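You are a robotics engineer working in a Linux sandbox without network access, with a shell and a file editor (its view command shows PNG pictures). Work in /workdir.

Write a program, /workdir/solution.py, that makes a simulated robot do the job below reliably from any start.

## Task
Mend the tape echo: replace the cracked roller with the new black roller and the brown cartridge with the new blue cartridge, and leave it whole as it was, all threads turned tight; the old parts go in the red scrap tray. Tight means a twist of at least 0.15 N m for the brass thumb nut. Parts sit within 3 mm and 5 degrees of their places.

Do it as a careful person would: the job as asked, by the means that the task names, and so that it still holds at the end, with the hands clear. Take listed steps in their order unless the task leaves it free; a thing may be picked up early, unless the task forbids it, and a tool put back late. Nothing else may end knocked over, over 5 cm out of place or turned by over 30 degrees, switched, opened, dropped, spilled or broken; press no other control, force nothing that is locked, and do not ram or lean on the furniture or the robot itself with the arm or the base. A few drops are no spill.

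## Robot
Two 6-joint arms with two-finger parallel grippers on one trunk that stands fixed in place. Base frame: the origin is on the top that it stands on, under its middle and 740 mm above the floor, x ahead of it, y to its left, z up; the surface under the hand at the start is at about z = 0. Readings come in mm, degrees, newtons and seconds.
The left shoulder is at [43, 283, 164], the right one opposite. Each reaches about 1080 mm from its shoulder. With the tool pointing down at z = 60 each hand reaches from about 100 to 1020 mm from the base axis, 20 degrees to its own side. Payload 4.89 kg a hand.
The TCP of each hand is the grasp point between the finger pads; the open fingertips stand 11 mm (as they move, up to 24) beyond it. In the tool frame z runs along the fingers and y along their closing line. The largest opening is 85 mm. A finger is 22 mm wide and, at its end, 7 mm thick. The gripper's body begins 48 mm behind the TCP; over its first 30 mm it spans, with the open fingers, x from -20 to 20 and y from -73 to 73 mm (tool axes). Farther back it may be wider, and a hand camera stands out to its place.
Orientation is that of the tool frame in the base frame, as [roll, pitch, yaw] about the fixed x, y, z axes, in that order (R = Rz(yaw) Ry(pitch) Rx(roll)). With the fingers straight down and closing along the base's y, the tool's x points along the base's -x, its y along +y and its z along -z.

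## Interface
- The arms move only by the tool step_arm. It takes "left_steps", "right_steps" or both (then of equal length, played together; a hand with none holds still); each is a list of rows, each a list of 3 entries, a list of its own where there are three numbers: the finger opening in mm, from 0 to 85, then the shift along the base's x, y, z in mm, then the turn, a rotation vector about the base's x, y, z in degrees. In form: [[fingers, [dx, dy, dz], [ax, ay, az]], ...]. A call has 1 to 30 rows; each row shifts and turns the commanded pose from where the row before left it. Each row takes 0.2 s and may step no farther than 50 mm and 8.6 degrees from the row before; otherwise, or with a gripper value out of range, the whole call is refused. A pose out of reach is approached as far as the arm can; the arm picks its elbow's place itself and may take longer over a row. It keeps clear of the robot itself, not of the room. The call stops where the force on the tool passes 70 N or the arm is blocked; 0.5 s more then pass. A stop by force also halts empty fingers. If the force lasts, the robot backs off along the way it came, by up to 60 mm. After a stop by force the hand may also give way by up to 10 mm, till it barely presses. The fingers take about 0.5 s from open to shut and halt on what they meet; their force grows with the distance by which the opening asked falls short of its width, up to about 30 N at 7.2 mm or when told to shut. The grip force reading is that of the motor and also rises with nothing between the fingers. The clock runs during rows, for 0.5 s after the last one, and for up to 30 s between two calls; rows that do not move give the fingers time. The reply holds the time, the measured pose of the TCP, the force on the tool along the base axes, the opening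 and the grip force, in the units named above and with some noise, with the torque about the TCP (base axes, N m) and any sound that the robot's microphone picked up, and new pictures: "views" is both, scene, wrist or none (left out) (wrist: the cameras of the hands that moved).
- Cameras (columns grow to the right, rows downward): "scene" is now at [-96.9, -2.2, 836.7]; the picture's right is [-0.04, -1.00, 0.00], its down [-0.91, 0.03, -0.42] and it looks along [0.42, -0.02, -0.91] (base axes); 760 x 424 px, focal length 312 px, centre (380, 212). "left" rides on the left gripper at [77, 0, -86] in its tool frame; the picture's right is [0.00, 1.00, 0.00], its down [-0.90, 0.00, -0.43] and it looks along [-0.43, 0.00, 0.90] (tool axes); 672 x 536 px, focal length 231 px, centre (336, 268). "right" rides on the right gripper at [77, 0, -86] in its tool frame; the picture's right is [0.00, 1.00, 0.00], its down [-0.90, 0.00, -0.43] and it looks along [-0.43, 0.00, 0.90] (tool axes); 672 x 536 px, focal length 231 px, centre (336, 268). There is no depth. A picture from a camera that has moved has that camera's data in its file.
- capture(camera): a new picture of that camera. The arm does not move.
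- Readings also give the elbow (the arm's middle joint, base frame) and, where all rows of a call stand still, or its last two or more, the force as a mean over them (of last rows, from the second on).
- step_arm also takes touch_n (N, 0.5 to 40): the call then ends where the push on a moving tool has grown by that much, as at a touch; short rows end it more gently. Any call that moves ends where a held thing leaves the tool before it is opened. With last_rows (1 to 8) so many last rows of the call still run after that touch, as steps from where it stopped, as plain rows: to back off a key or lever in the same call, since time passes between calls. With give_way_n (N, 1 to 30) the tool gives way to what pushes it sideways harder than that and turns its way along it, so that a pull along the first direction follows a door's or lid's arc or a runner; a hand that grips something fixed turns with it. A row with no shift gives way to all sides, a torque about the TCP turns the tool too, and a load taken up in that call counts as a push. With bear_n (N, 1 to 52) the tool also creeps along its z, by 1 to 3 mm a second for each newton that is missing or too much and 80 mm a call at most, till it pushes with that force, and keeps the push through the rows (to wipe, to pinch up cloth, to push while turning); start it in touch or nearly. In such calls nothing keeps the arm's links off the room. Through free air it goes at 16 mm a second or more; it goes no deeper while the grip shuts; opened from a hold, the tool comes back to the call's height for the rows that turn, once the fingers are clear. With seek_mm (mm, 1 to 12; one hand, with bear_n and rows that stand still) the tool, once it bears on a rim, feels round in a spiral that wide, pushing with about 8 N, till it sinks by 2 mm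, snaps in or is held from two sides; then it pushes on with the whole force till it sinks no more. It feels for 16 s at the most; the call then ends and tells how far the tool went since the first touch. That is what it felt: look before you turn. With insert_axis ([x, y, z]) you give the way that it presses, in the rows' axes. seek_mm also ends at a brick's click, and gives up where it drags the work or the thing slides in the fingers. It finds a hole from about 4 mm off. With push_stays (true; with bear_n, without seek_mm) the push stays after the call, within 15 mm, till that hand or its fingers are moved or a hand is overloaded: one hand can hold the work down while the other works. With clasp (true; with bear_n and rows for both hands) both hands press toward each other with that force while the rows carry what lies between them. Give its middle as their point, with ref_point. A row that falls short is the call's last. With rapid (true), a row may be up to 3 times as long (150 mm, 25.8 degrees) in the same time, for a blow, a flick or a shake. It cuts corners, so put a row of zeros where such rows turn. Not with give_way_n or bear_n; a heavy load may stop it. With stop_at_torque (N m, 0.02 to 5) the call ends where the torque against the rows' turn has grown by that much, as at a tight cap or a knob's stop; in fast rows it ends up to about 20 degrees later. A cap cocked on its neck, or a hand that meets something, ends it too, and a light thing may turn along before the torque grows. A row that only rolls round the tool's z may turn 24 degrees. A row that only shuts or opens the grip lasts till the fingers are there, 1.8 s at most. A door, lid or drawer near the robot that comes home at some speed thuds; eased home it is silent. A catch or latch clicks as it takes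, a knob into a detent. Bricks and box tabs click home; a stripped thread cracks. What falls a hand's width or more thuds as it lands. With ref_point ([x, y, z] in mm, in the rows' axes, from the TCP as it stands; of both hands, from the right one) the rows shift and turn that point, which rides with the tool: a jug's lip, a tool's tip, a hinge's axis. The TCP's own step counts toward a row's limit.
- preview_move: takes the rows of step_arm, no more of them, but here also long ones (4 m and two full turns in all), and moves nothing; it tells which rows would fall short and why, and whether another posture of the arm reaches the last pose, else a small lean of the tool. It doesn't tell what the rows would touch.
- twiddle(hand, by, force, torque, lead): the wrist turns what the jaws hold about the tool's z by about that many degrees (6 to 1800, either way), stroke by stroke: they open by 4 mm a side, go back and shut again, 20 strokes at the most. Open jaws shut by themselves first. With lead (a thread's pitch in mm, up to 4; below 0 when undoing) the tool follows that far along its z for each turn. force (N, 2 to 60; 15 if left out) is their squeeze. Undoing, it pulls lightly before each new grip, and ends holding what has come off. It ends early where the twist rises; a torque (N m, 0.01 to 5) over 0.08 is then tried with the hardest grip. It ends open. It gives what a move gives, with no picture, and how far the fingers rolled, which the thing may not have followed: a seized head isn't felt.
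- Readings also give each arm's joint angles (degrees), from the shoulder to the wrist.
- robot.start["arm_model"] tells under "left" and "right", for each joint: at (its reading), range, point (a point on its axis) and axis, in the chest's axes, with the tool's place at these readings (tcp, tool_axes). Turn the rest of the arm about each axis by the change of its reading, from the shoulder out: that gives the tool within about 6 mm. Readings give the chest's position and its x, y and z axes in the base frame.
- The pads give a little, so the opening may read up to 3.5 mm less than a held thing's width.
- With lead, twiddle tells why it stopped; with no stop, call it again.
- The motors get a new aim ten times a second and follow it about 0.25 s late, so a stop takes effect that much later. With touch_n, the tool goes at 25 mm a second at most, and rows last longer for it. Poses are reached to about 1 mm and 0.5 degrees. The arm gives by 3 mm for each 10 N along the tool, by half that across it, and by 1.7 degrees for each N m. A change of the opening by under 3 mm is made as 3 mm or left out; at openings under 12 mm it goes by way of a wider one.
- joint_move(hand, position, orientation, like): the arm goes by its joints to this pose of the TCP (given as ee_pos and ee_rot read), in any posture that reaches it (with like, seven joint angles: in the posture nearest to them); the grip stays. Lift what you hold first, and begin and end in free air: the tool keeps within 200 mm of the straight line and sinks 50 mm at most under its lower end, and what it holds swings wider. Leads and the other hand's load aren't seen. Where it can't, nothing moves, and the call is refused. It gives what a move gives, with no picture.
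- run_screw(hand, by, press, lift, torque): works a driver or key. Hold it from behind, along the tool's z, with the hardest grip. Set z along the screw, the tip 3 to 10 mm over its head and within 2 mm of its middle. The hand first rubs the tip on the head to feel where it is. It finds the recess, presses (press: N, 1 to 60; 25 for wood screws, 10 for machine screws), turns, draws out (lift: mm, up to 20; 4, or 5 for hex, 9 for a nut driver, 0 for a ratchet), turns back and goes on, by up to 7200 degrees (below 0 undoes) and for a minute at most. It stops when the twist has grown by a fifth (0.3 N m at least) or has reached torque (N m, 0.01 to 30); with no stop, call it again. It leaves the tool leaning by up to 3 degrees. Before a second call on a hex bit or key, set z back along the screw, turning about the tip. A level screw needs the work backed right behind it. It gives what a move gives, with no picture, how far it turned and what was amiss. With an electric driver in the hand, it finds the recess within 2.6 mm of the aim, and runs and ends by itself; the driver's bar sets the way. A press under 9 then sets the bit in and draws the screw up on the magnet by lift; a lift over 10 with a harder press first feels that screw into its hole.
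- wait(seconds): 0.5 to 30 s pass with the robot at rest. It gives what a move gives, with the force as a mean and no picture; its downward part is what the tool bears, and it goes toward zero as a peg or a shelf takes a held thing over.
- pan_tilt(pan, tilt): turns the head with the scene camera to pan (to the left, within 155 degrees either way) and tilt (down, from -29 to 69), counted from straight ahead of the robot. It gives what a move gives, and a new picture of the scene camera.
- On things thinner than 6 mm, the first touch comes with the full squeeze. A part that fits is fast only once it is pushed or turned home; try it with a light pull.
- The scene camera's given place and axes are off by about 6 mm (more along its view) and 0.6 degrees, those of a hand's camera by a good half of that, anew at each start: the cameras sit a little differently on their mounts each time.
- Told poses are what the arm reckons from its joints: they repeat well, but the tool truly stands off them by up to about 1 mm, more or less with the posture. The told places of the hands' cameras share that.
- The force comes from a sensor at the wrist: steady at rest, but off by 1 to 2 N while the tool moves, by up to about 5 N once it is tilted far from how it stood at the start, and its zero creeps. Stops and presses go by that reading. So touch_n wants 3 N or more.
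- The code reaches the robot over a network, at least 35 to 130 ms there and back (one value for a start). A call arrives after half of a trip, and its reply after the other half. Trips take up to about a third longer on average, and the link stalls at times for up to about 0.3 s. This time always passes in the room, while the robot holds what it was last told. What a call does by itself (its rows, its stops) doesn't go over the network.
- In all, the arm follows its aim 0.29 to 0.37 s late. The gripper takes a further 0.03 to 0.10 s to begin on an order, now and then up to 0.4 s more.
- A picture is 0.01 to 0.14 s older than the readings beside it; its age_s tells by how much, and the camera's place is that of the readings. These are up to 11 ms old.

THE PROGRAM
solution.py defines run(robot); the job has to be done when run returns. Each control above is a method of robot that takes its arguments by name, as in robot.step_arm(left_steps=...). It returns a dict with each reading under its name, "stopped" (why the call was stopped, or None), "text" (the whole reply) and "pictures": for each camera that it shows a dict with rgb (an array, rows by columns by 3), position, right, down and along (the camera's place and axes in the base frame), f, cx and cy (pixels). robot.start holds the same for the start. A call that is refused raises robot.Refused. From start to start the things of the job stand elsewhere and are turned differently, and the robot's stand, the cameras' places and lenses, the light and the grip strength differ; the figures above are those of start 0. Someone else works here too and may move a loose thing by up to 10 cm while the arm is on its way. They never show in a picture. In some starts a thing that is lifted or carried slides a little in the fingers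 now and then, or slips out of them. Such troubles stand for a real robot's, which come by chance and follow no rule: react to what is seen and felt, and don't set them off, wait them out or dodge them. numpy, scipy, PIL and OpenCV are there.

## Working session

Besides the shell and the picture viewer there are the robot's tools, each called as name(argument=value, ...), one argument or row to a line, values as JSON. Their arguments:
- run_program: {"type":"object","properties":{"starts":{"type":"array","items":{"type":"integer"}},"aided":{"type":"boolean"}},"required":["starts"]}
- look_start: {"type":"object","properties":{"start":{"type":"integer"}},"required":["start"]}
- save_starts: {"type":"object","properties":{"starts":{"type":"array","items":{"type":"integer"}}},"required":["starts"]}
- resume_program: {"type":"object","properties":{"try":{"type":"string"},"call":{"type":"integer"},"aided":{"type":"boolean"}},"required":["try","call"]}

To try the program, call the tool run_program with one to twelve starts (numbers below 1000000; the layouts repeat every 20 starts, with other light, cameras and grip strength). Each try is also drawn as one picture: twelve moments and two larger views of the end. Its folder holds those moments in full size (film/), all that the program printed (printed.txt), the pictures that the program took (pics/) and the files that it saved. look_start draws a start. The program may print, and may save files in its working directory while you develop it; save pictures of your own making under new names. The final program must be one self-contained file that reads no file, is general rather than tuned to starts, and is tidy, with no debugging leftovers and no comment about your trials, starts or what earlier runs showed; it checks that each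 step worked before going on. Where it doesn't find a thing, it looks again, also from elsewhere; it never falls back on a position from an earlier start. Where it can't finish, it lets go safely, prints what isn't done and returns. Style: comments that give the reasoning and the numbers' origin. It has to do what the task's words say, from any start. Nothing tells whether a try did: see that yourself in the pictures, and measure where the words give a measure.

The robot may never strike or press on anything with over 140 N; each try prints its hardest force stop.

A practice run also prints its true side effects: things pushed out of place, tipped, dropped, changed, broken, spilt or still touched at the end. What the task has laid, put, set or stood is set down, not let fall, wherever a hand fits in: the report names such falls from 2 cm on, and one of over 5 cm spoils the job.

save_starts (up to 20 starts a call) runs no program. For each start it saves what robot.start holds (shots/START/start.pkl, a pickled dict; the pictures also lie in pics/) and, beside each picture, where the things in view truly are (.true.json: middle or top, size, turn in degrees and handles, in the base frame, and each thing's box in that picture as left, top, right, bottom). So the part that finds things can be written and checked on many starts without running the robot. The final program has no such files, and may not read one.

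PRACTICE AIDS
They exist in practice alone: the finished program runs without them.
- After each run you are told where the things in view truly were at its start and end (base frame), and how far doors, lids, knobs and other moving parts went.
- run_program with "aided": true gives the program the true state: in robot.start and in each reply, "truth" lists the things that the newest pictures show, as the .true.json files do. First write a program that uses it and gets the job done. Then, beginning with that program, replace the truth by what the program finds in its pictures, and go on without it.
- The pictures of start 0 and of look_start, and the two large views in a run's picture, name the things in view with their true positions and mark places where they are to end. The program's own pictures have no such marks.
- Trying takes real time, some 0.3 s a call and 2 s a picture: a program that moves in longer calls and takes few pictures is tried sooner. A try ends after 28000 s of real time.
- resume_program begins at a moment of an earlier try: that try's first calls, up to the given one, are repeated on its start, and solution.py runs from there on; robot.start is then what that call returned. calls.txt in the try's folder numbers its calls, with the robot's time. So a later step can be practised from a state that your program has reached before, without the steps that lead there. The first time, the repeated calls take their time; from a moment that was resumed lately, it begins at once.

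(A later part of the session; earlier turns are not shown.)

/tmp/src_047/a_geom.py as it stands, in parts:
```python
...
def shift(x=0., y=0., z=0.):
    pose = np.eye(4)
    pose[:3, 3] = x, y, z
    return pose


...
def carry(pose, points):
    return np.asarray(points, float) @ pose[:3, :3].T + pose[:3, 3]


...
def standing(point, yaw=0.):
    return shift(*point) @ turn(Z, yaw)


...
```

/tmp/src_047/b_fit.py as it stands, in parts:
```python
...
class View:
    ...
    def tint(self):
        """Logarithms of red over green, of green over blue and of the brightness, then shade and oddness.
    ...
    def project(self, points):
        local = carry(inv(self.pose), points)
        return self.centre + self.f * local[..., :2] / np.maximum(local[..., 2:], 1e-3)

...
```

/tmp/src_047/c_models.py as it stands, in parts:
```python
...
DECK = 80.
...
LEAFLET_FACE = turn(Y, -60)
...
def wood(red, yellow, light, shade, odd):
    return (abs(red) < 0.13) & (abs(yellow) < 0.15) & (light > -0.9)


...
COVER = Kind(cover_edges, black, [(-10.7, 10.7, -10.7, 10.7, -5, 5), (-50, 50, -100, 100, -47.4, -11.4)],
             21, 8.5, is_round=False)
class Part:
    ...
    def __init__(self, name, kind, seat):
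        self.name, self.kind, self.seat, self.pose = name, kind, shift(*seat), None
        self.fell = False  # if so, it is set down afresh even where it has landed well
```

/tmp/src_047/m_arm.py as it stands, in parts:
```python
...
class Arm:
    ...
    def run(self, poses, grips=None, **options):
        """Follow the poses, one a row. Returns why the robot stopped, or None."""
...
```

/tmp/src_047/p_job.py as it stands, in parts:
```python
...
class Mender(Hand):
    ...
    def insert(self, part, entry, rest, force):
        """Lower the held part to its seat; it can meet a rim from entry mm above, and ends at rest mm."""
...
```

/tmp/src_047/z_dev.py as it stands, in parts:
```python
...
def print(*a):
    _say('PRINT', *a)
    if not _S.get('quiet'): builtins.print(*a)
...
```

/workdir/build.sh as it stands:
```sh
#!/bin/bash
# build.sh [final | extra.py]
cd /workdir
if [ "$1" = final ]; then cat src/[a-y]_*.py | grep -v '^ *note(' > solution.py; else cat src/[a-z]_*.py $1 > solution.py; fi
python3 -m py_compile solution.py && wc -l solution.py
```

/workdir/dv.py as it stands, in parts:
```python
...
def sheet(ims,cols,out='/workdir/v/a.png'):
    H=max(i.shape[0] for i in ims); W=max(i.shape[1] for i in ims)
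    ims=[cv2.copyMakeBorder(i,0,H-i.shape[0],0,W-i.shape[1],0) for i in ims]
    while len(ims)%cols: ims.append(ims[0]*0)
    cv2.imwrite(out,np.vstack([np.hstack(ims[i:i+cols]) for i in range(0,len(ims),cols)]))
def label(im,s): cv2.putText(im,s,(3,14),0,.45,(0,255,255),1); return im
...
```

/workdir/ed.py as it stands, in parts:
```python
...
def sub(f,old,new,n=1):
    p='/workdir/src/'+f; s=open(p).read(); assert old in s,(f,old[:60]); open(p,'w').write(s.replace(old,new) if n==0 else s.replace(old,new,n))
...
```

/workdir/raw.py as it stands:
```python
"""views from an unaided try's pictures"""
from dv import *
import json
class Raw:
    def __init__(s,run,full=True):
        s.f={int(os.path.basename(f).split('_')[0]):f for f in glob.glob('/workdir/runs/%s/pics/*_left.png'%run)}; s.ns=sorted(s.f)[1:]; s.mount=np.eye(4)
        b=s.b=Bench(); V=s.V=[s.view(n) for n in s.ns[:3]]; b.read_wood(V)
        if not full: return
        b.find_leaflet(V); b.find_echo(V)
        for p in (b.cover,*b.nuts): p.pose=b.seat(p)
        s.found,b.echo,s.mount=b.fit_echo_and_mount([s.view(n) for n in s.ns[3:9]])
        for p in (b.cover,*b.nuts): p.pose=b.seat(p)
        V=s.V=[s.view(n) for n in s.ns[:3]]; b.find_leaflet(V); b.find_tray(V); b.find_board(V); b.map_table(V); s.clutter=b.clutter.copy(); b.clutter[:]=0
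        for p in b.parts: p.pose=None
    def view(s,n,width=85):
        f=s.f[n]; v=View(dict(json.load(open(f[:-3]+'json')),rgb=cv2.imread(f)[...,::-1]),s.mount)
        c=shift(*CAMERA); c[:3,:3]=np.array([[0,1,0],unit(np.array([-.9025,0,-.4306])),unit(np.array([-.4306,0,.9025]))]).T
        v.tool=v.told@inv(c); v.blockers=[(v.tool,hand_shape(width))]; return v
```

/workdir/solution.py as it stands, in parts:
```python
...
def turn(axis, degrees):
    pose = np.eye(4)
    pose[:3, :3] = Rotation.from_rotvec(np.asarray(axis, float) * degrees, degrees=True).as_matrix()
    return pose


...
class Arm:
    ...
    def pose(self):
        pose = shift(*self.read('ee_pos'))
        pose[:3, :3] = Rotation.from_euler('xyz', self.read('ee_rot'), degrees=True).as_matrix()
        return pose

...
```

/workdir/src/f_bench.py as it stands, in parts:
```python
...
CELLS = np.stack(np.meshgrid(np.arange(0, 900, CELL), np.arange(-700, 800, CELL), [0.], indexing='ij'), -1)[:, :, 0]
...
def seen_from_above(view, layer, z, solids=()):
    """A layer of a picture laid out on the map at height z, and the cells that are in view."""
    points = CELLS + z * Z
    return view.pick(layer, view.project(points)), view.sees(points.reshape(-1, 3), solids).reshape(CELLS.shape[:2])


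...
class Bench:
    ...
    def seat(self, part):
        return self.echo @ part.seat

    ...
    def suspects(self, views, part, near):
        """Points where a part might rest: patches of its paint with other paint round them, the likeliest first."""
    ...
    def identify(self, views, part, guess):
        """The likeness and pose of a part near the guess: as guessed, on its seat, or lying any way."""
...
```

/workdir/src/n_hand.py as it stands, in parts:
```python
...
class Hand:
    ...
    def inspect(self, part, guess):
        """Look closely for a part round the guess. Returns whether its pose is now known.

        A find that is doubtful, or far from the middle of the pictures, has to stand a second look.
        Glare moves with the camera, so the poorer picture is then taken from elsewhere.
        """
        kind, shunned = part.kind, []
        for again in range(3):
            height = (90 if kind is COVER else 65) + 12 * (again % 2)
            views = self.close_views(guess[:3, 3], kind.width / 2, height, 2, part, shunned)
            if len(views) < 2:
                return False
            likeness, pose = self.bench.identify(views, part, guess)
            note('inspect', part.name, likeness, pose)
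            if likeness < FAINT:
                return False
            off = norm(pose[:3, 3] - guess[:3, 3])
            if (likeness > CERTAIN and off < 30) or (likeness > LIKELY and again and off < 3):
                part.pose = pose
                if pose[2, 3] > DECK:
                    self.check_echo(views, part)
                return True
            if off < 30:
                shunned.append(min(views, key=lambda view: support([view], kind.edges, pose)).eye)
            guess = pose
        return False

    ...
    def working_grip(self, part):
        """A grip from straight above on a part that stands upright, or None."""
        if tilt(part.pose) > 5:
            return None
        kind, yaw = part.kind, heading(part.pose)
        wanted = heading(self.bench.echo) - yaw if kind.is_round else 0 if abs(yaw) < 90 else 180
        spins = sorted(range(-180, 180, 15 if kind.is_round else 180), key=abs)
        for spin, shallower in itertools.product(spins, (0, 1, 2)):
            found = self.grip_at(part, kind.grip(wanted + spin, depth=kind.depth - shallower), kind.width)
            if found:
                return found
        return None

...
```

View /workdir/v/a.png

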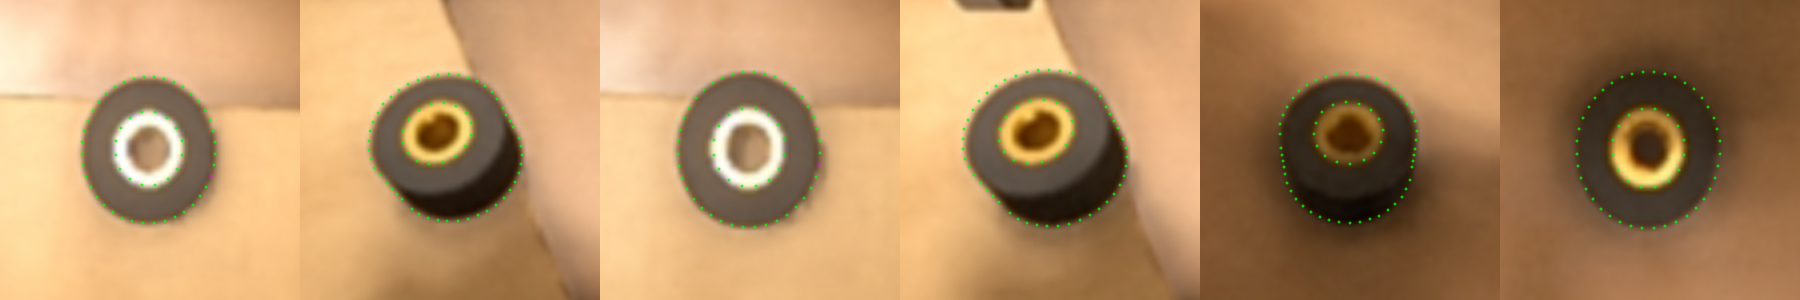

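```bash
cd /workdir; cat > /tmp/d5.py <<'E'
import sys; sys.path.insert(0,'/workdir')
from raw import *
from multiprocessing import Pool
new_read=Bench.read_wood
def old_read(self,views):
    near = (abs(CELLS[..., 0] - 300) < 150) & (abs(CELLS[..., 1]) < 550)
    tints = [tint[seen & near] for tint, seen in (seen_from_above(view, view.tint[..., :3], 0) for view in views)]
    self.wood[:3] = np.median(np.vstack(tints), axis=0)
def one(run):
    out=[]
    for f in (old_read,new_read):
        Bench.read_wood=f; R=Raw(run); b=R.b; b.clutter=R.clutter
        for p in (b.cover,*b.nuts): p.pose=b.seat(p)
        b.sus=[b.suspects(R.V,p,b.board[:3,3] if b.board is not None else b.echo[:3,3]) for p in (b.cartridges[1],b.rollers[1])]
        out.append(b)
    o,n=out
    d=lambda a,b: 'None' if a is None or b is None else '%.1f'%norm((a-b)[:2,3])
    inb=lambda b,S: [i for i,s in enumerate(S) if (abs(carry(inv(b.board),s)[:2])<(90,120)).all()][:1]
    im=np.dstack([n.bare*120+(n.clutter>0)*60,(o.clutter>0)*130+n.bare*60,(n.clutter>0)*255]).astype('u1')[:170][::-1,::-1].copy()
    return '%6s echo %s tray %s board %s leaf %s bare %d>%d clutter %d>%d rank old %s new %s'%(run[9:],d(o.echo,n.echo),d(o.tray,n.tray),d(o.board,n.board),d(o.leaflet,n.leaflet),o.bare.sum(),n.bare.sum(),(o.clutter>0).sum(),(n.clutter>0).sum(),[inb(o,S) for S in o.sus],[inb(n,S) for S in n.sus]),label(im,run[9:])
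runs=sorted(os.path.basename(d) for d in glob.glob('/workdir/runs/04[3467]_*')); ims=[]
with Pool(2) as P:
    for s,im in P.imap(one,runs): print(s,flush=True); ims.append(im)
sheet(ims,5)
E
OMP_NUM_THREADS=1 python3 /tmp/d5.py
```

```text
   200 echo 0.0 tray 0.0 board 0.0 leaf 0.0 bare 35980>36466 clutter 19773>19928 rank old [[0], [0]] new [[0], [0]]
   201 echo 0.0 tray 0.0 board 0.0 leaf 0.2 bare 30324>30452 clutter 25484>25531 rank old [[0], [0]] new [[0], [0]]
   202 echo 0.0 tray 0.0 board 0.1 leaf 0.0 bare 39946>40312 clutter 17074>17071 rank old [[0], [0]] new [[0], [0]]
   203 echo 0.0 tray 0.1 board 0.0 leaf 0.0 bare 35717>36306 clutter 19880>19725 rank old [[0], [0]] new [[0], [1]]
   204 echo 0.0 tray 0.1 board 0.0 leaf 0.3 bare 35186>35362 clutter 20220>20271 rank old [[0], [0]] new [[0], [0]]
   205 echo 0.0 tray 0.0 board 0.0 leaf 0.0 bare 38049>38604 clutter 18662>18606 rank old [[], [1]] new [[], [1]]
   206 echo 0.0 tray 0.0 board 0.0 leaf 0.1 bare 30013>29923 clutter 25472>25489 rank old [[0], [0]] new [[0], [0]]
   207 echo 0.0 tray 0.0 board 0.0 leaf 0.1 bare 37699>38440 clutter 18175>18184 rank old [[0], [0]] new [[0], [0]]
   208 echo 0.0 tray 0.0 board 0.0 leaf 0.0 bare 39179>39360 clutter 17796>17821 rank old [[0], [0]] new [[0], [0]]
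   209 echo 0.0 tray 0.0 board 0.0 leaf 0.1 bare 37773>38317 clutter 18590>18709 rank old [[0], [0]] new [[0], [0]]
   310 echo 0.0 tray 0.0 board 0.0 leaf 0.0 bare 29333>29257 clutter 25154>25184 rank old [[0], [0]] new [[0], [0]]
   311 echo 0.0 tray 0.0 board 0.0 leaf 0.0 bare 32259>32417 clutter 23991>23975 rank old [[0], [0]] new [[0], [1]]
   312 echo 0.0 tray 0.0 board 0.0 leaf 0.6 bare 20179>24095 clutter 35919>35031 rank old [[0], [1]] new [[0], [0]]
   313 echo 0.0 tray 0.0 board 0.0 leaf 0.0 bare 31199>31397 clutter 23732>23802 rank old [[0], [0]] new [[0], [0]]
   314 echo 0.0 tray 0.0 board 0.0 leaf 0.0 bare 26823>27507 clutter 29841>30087 rank old [[0], [0]] new [[0], [0]]
   315 echo 0.0 tray 0.0 board 0.0 leaf 0.0 bare 35323>35798 clutter 20260>20138 rank old [[0], [0]] new [[0], [0]]
   316 echo 0.0 tray 0.1 board 0.0 leaf 0.3 bare 22791>24370 clutter 34991>34681 rank old [[0], [0]] new [[0], [0]]
   317 echo 0.0 tray 0.0 board 0.0 leaf 0.4 bare 27481>28521 clutter 29289>29196 rank old [[0], [0]] new [[0], [0]]
   318 echo 0.0 tray 0.1 board 0.0 leaf 0.0 bare 31059>30986 clutter 24748>24956 rank old [[0], [0]] new [[0], [0]]
   319 echo 0.0 tray 0.0 board 0.0 leaf 0.0 bare 38063>38452 clutter 18060>18035 rank old [[0], [0]] new [[0], [0]]
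Still running in the background as job /tmp/bash_jobs.1000/61dec6706337 (pid 6965).
```

```bash
tail -n 24 /tmp/bash_jobs.1000/61dec6706337/stdout
```

```text
 10733 echo 0.0 tray 0.0 board 0.0 leaf 0.4 bare 32485>32500 clutter 23484>23571 rank old [[0], [0]] new [[0], [1]]
 11854 echo 0.0 tray 0.0 board 0.0 leaf 0.1 bare 27288>27506 clutter 29792>30233 rank old [[0], [0]] new [[0], [0]]
 12976 echo 0.0 tray 0.0 board 0.0 leaf 0.7 bare 24111>24819 clutter 34358>34516 rank old [[0], [0]] new [[0], [0]]
 13017 echo 0.0 tray 0.0 board 0.0 leaf 0.0 bare 27531>28444 clutter 29460>29299 rank old [[0], [0]] new [[0], [0]]
 14138 echo 0.0 tray 0.1 board 0.0 leaf 0.0 bare 30240>30385 clutter 25483>25602 rank old [[0], [0]] new [[0], [0]]
 15260 echo 0.0 tray 0.0 board 0.0 leaf 0.0 bare 35040>36008 clutter 20243>20067 rank old [[0], [0]] new [[0], [0]]
  4101 echo 0.0 tray 0.0 board 0.0 leaf 0.0 bare 29372>29643 clutter 25502>25564 rank old [[0], [0]] new [[0], [0]]
  5222 echo 0.0 tray 0.0 board 0.0 leaf 0.0 bare 40829>41298 clutter 16220>16113 rank old [[0], [0]] new [[0], [0]]
  6305 echo 0.0 tray 0.0 board 0.0 leaf 0.0 bare 37829>38094 clutter 18564>18658 rank old [[], [1]] new [[], [1]]
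  7446 echo 0.0 tray 0.0 board 0.0 leaf 0.2 bare 30363>30529 clutter 24950>25284 rank old [[0], [0]] new [[0], [0]]
  8509 echo 0.0 tray 0.0 board 0.0 leaf 0.0 bare 38396>38836 clutter 18125>18168 rank old [[0], [0]] new [[0], [1]]
  9612 echo 0.0 tray 0.0 board 0.0 leaf 0.7 bare 21957>24467 clutter 35183>34712 rank old [[0], [6]] new [[0], [1]]
 20105 echo 0.0 tray 0.0 board 0.0 leaf 0.1 bare 37352>37472 clutter 18682>18694 rank old [[], [1]] new [[], [1]]
 21203 echo 0.0 tray 0.0 board 0.0 leaf 0.0 bare 36788>37237 clutter 19929>19830 rank old [[0], [0]] new [[0], [1]]
 22304 echo 0.0 tray 0.0 board 0.0 leaf 0.0 bare 35832>35937 clutter 19859>19731 rank old [[0], [0]] new [[0], [0]]
 23407 echo 0.0 tray 0.0 board 0.0 leaf 0.0 bare 38489>38946 clutter 18311>18463 rank old [[0], [0]] new [[0], [0]]
 24508 echo 0.0 tray 0.0 board 0.0 leaf 0.0 bare 38561>38853 clutter 17999>18034 rank old [[0], [0]] new [[0], [0]]
 25610 echo 0.0 tray 0.0 board 0.0 leaf 0.0 bare 29607>29505 clutter 25381>25507 rank old [[0], [0]] new [[0], [0]]
 26711 echo 0.0 tray 0.0 board 0.0 leaf 0.0 bare 32424>32590 clutter 23751>23771 rank old [[0], [0]] new [[0], [0]]
 27815 echo 0.0 tray 0.0 board 0.0 leaf 0.0 bare 35396>35705 clutter 19948>20038 rank old [[0], [0]] new [[0], [0]]
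 28919 echo 0.0 tray 0.0 board 0.0 leaf 0.0 bare 37752>38161 clutter 18231>18186 rank old [[0], [0]] new [[0], [0]]
 29012 echo 0.0 tray 0.2 board 0.0 leaf 16.6 bare 14757>23042 clutter 38458>35883 rank old [[], [1]] new [[0], [0]]
 30116 echo 0.0 tray 0.0 board 0.0 leaf 1.2 bare 24617>25354 clutter 34437>34464 rank old [[0], [0]] new [[0], [0]]
 31202 echo 0.0 tray 0.0 board 0.1 leaf 0.0 bare 40301>40683 clutter 16296>16195 rank old [[0], [0]] new [[0], [0]]
```

View /workdir/v/a.png

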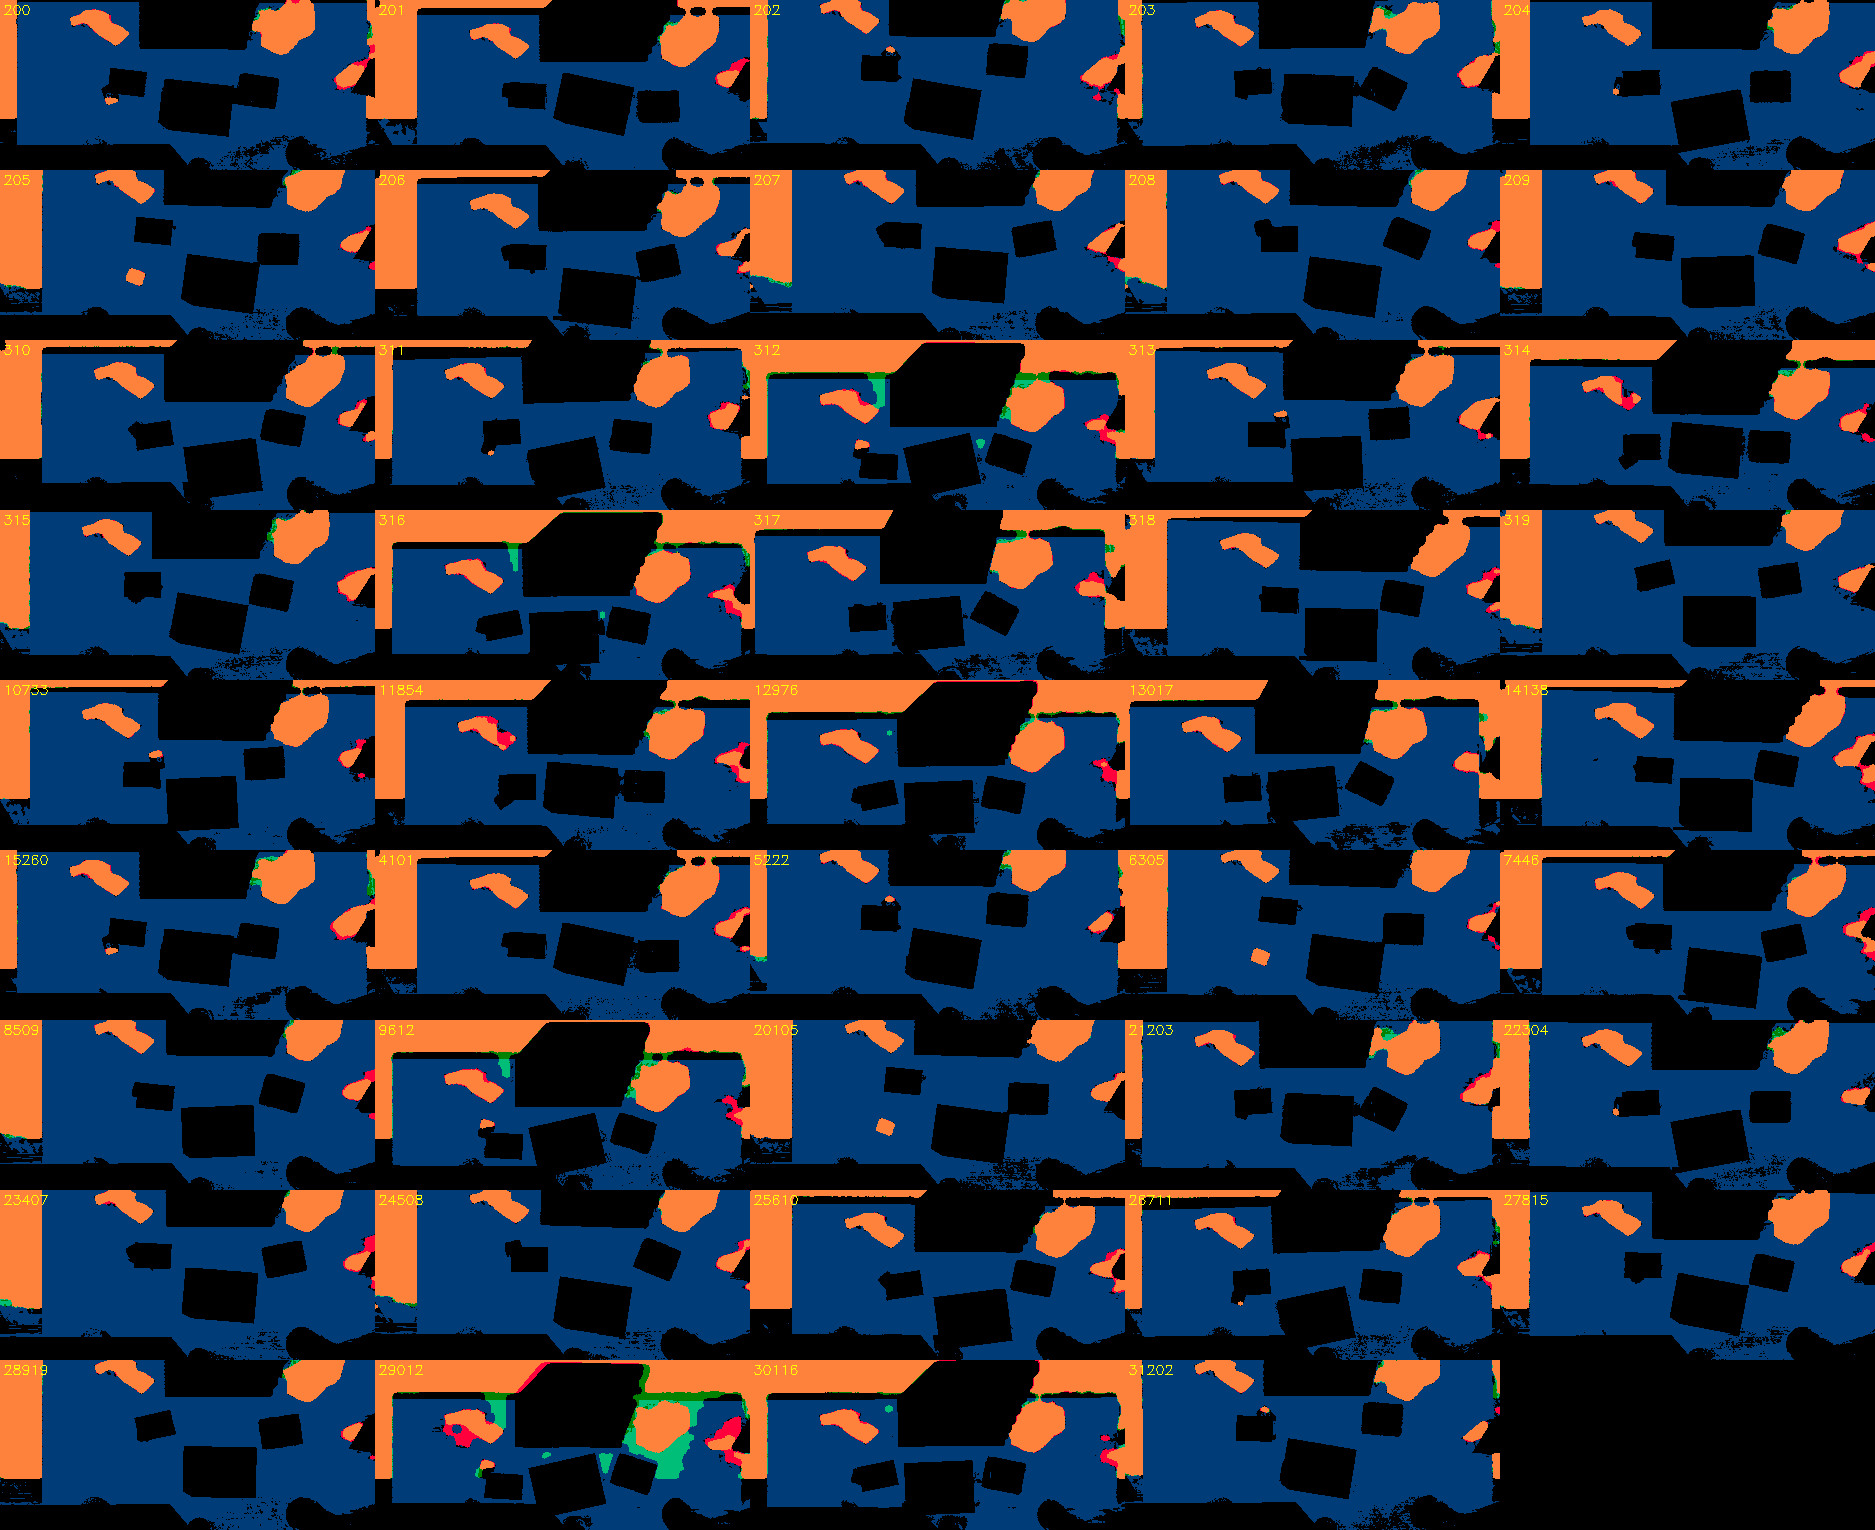

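```bash
cd /workdir; ./build.sh final; python3 /tmp/lint.py; wc -l solution.py; cp solution.py /tmp/final_048.py; rm -rf /tmp/src_048; cp -r src /tmp/src_048; diff /tmp/final_047.py solution.py | grep -c '^[<>]'
```

```text
2024 solution.py
unused arg board_edges eye
unused arg leaflet_edges eye
2024 solution.py
49
```

run_program(
  starts=[22304,29012],
)

```text
start 22304: the program ran to its end; ended at 1117 s after 705 calls; force stops 0; side effects: none; picture: runs/048_start22304/film.png
truly, at the start (base frame, mm): green tape echo middle [208.0, -31.0, 65.0], turned -79.0 degrees; new black roller middle [331.0, 163.0, 15.0], turned -176.0 degrees; blue cartridge middle [331.0, 314.0, 17.0], turned -102.0 degrees; cream head cover middle [235.0, -26.0, 107.0], turned -79.0 degrees; brass thumb nut middle [219.0, 58.0, 122.0], turned -79.0 degrees; brass thumb nut middle [251.0, -109.0, 122.0], turned -79.0 degrees; scrap tray top [331.0, -275.0, 4.0], turned -90.0 degrees; tape echo leaflet middle [580.0, -20.0, 133.0], turned -90.0 degrees; green t-shirt middle [566.0, -397.0, 34.0], its own corners (two of the hem, then the upper outer ends) [[497.0, -397.0, 2.0], [554.0, -397.0, 1.0], [595.0, -491.0, 1.0], [507.0, -315.0, 5.0]], the middle of its top edge [657.0, -402.0, 2.0], 21% lying open; napkin middle [582.0, 362.0, 18.0], its own corners [[606.0, 471.0, 1.0], [562.0, 389.0, 2.0], [546.0, 230.0, 1.0], [634.0, 339.0, 1.0]], 26% lying open; spares board middle [345.0, 232.0, 4.0], turned -87.0 degrees
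truly, at the end (base frame, mm): green tape echo middle [207.0, -30.0, 65.0], turned -79.0 degrees; cream head cover middle [235.0, -24.0, 107.0], turned -79.0 degrees; brass thumb nut middle [219.0, 58.0, 122.0], turned 11.0 degrees; brass thumb nut middle [251.0, -109.0, 122.0], turned 74.0 degrees; cracked roller middle [311.0, -237.0, 11.0], turned -75.0 degrees; brown cartridge middle [334.0, -293.0, 14.0], turned -75.0 degrees; scrap tray top [331.0, -275.0, 4.0], turned -90.0 degrees
The tape echo is mended, and the old parts are in the tray.

start 29012: the program ran to its end; ended at 1062 s after 651 calls; force stops 0; side effects: none; picture: runs/048_start29012/film.png
truly, at the start (base frame, mm): green tape echo middle [189.0, 35.0, 65.0], turned -77.0 degrees; new black roller middle [216.0, 283.0, 15.0], turned 73.0 degrees; blue cartridge middle [243.0, 352.0, 16.0], turned 75.0 degrees; cream head cover middle [216.0, 42.0, 107.0], turned -77.0 degrees; brass thumb nut middle [197.0, 125.0, 122.0], turned -77.0 degrees; brass thumb nut middle [235.0, -41.0, 122.0], turned -77.0 degrees; scrap tray top [226.0, -229.0, 4.0], turned -108.0 degrees; tape echo leaflet middle [430.0, 30.0, 133.0], turned -90.0 degrees; green t-shirt middle [416.0, -347.0, 34.0], its own corners (two of the hem, then the upper outer ends) [[347.0, -347.0, 2.0], [404.0, -347.0, 1.0], [444.0, -441.0, 1.0], [357.0, -265.0, 5.0]], the middle of its top edge [507.0, -353.0, 2.0], 21% lying open; napkin middle [432.0, 412.0, 18.0], its own corners [[456.0, 521.0, 1.0], [412.0, 439.0, 2.0], [396.0, 280.0, 1.0], [484.0, 389.0, 1.0]], 26% lying open
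truly, at the end (base frame, mm): green tape echo middle [189.0, 36.0, 65.0], turned -77.0 degrees; cream head cover middle [216.0, 41.0, 107.0], turned 103.0 degrees; brass thumb nut middle [197.0, 125.0, 122.0], turned -33.0 degrees; brass thumb nut middle [235.0, -41.0, 122.0], turned 2.0 degrees; cracked roller middle [225.0, -189.0, 11.0], turned -59.0 degrees; brown cartridge middle [216.0, -252.0, 14.0], turned -90.0 degrees; scrap tray top [226.0, -229.0, 4.0], turned -108.0 degrees; tape echo leaflet middle [430.0, 30.0, 133.0], turned -90.0 degrees
The tape echo is mended, and the old parts are in the tray.
```

```bash
cd /workdir; cat > /tmp/d6.py <<'E'
import sys; sys.path.insert(0,'/workdir')
from raw import *
R=Raw('047_start29012'); b=R.b
def flat(v,pose,x0,x1,y0,y1,sc):
    xs=np.arange(x1,x0,-1/sc); ys=np.arange(y1,y0,-1/sc); P=np.stack(np.meshgrid(xs,ys,[0.],indexing='ij'),-1)[:,:,0]
    im=cv2.remap(cv2.imread(R.f[v.n]),*np.moveaxis(v.project(carry(pose,P)).astype('f'),2,0),cv2.INTER_CUBIC); return im
def vw(n): v=R.view(n); v.n=n; return v
ims=[flat(vw(16),b.leaflet@LEAFLET_FACE,5,310,-215,215,2.2),flat(vw(49),b.leaflet@LEAFLET_FACE,5,310,-215,215,2.2)]
p=b.cartridges[1]; l,q=b.identify([vw(57),vw(266)],p,standing((243,352,16),165)); print(l,q[:3,3])
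ims.append(np.hstack([flat(vw(266),q@shift(z=10),-45,45,-45,45,5),flat(vw(275),b.seat(b.cartridges[0])@shift(z=10),-45,45,-45,45,5)]))
ims.append(flat(vw(64),b.seat(b.cover)@shift(z=-11.4),-55,55,-105,105,4.3))
sheet(ims,2)
E
python3 /tmp/d6.py
```

```text
0.9195612458880463 [242.6  352.37  15.68]
```

View /workdir/v/a.png

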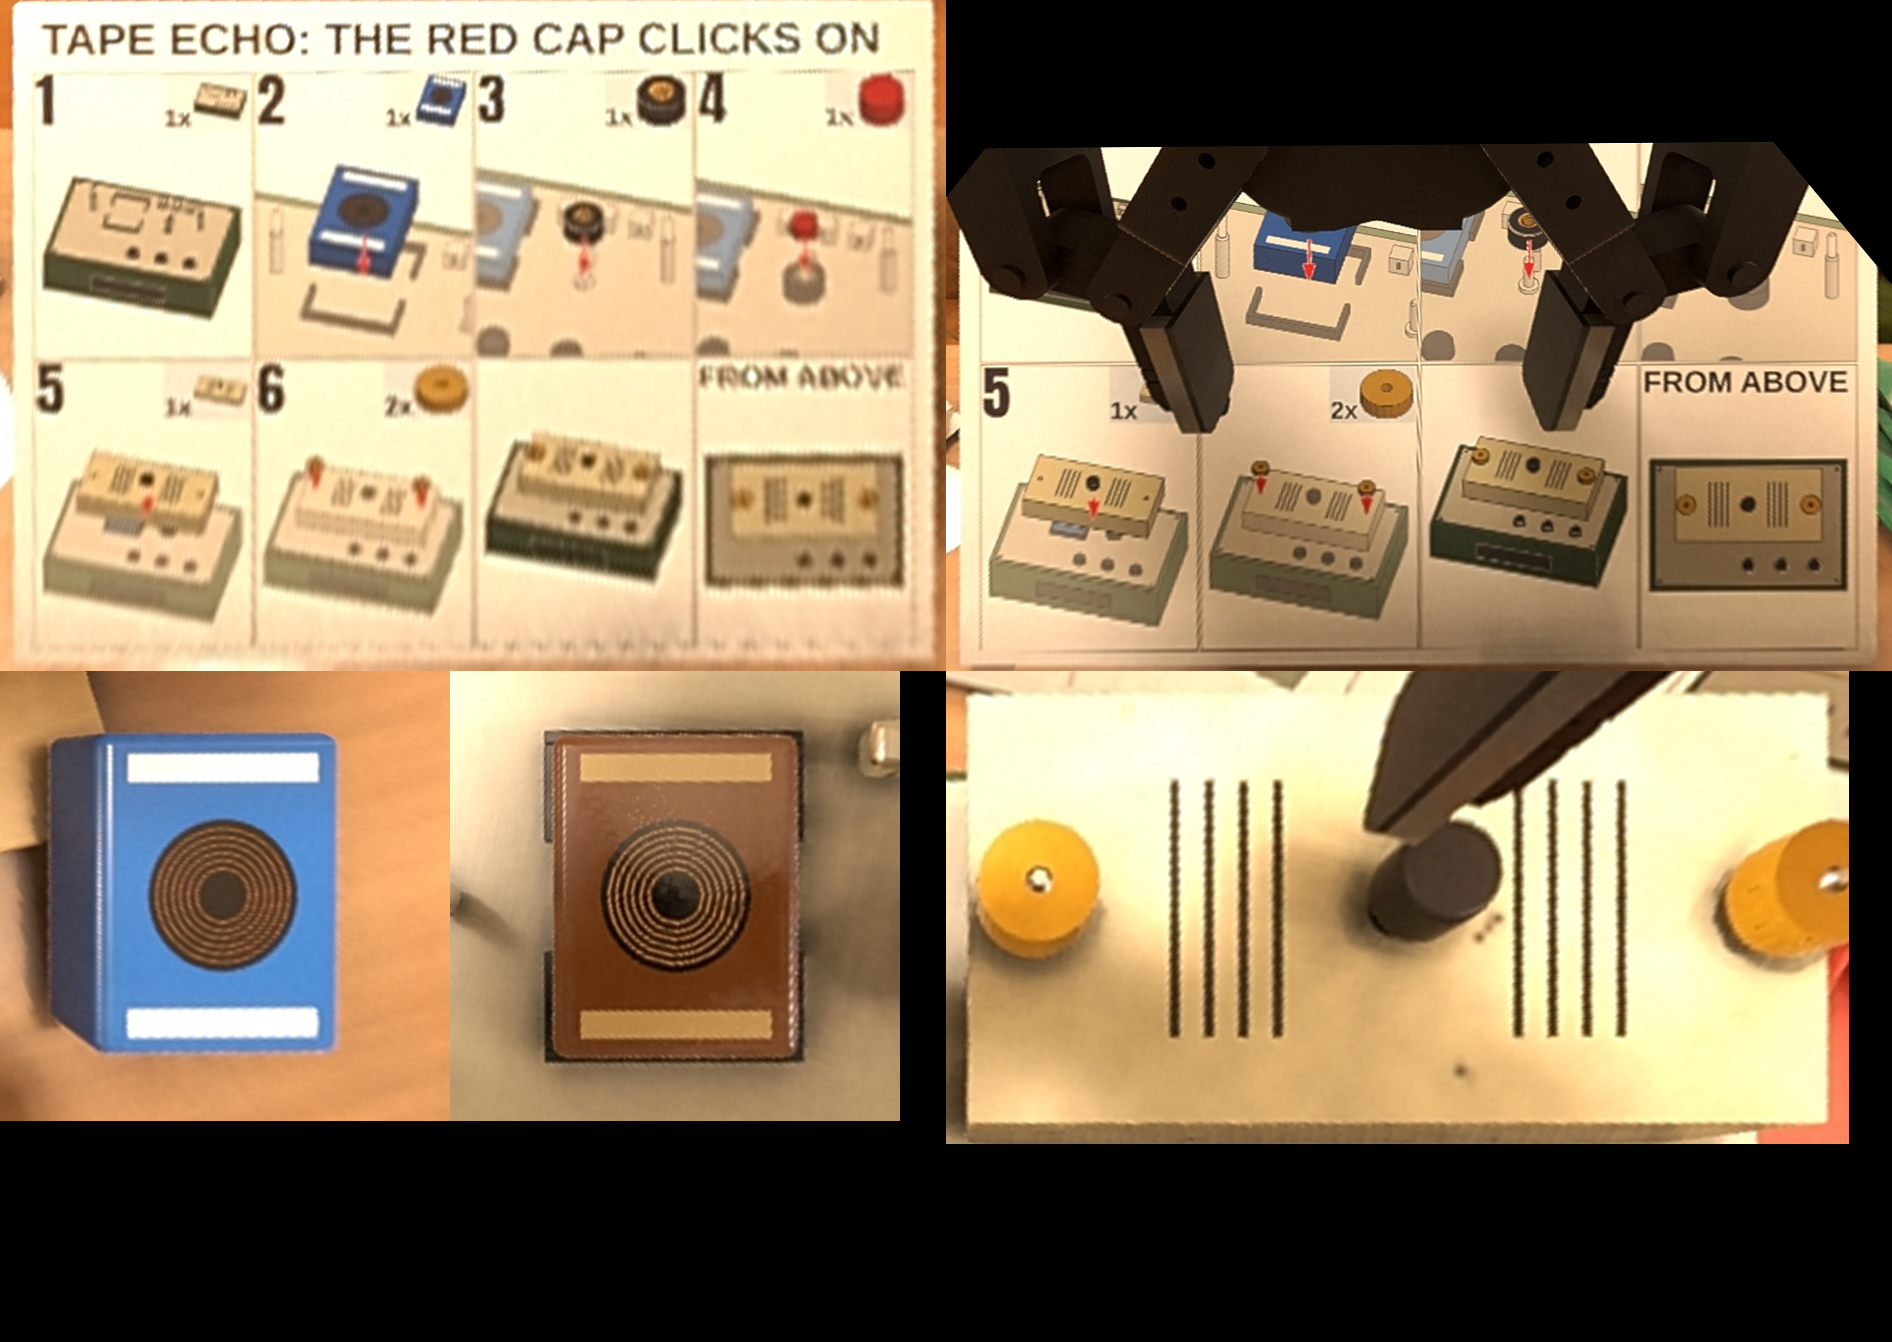

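```bash
cd /workdir; cat > /tmp/e.py <<'E'
import sys; sys.path.insert(0,'/workdir')
from ed import *
sub('c_models.py','''        self.fell = False  # if so, it is set down afresh even where it has landed well''','''        self.fell = False  # if so, it is set down afresh even where it has landed well

    def seen_at(self, pose):
        """Every part looks the same after half a turn; most likely it has not been turned round."""
        turned = self.pose is not None and self.pose[:3, 0] @ pose[:3, 0] < 0
        self.pose = pose @ turn(Z, 180 * turned)''')
sub('n_hand.py','''                part.pose = pose
                if pose[2, 3] > DECK:''','''                part.seen_at(pose)
                if pose[2, 3] > DECK:''')
sub('n_hand.py','''        """A grip from straight above on a part that stands upright, or None."""''','''        """A grip from straight above on a part that stands upright, or None.

        The cover is taken as it was let go, so that it goes back the same way round.
        """''')
sub('n_hand.py','''yaw if kind.is_round else 0 if abs(yaw) < 90 else 180''','''yaw if kind.is_round else 0 if kind is COVER or abs(yaw) < 90 else 180''')
E
python3 /tmp/e.py; ./build.sh final; python3 /tmp/lint.py; cp solution.py /tmp/final_049.py; rm -rf /tmp/src_049; cp -r src /tmp/src_049; diff /tmp/final_048.py solution.py
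```

```text
2032 solution.py
unused arg board_edges eye
unused arg leaflet_edges eye
596a597,601
>     def seen_at(self, pose):
>         """Every part looks the same after half a turn; most likely it has not been turned round."""
>         turned = self.pose is not None and self.pose[:3, 0] @ pose[:3, 0] < 0
>         self.pose = pose @ turn(Z, 180 * turned)
> 
1363c1368
<                 part.pose = pose
---
>                 part.seen_at(pose)
1432c1437,1440
<         """A grip from straight above on a part that stands upright, or None."""
---
>         """A grip from straight above on a part that stands upright, or None.
> 
>         The cover is taken as it was let go, so that it goes back the same way round.
>         """
1436c1444
<         wanted = heading(self.bench.echo) - yaw if kind.is_round else 0 if abs(yaw) < 90 else 180
---
>         wanted = heading(self.bench.echo) - yaw if kind.is_round else 0 if kind is COVER or abs(yaw) < 90 else 180
```

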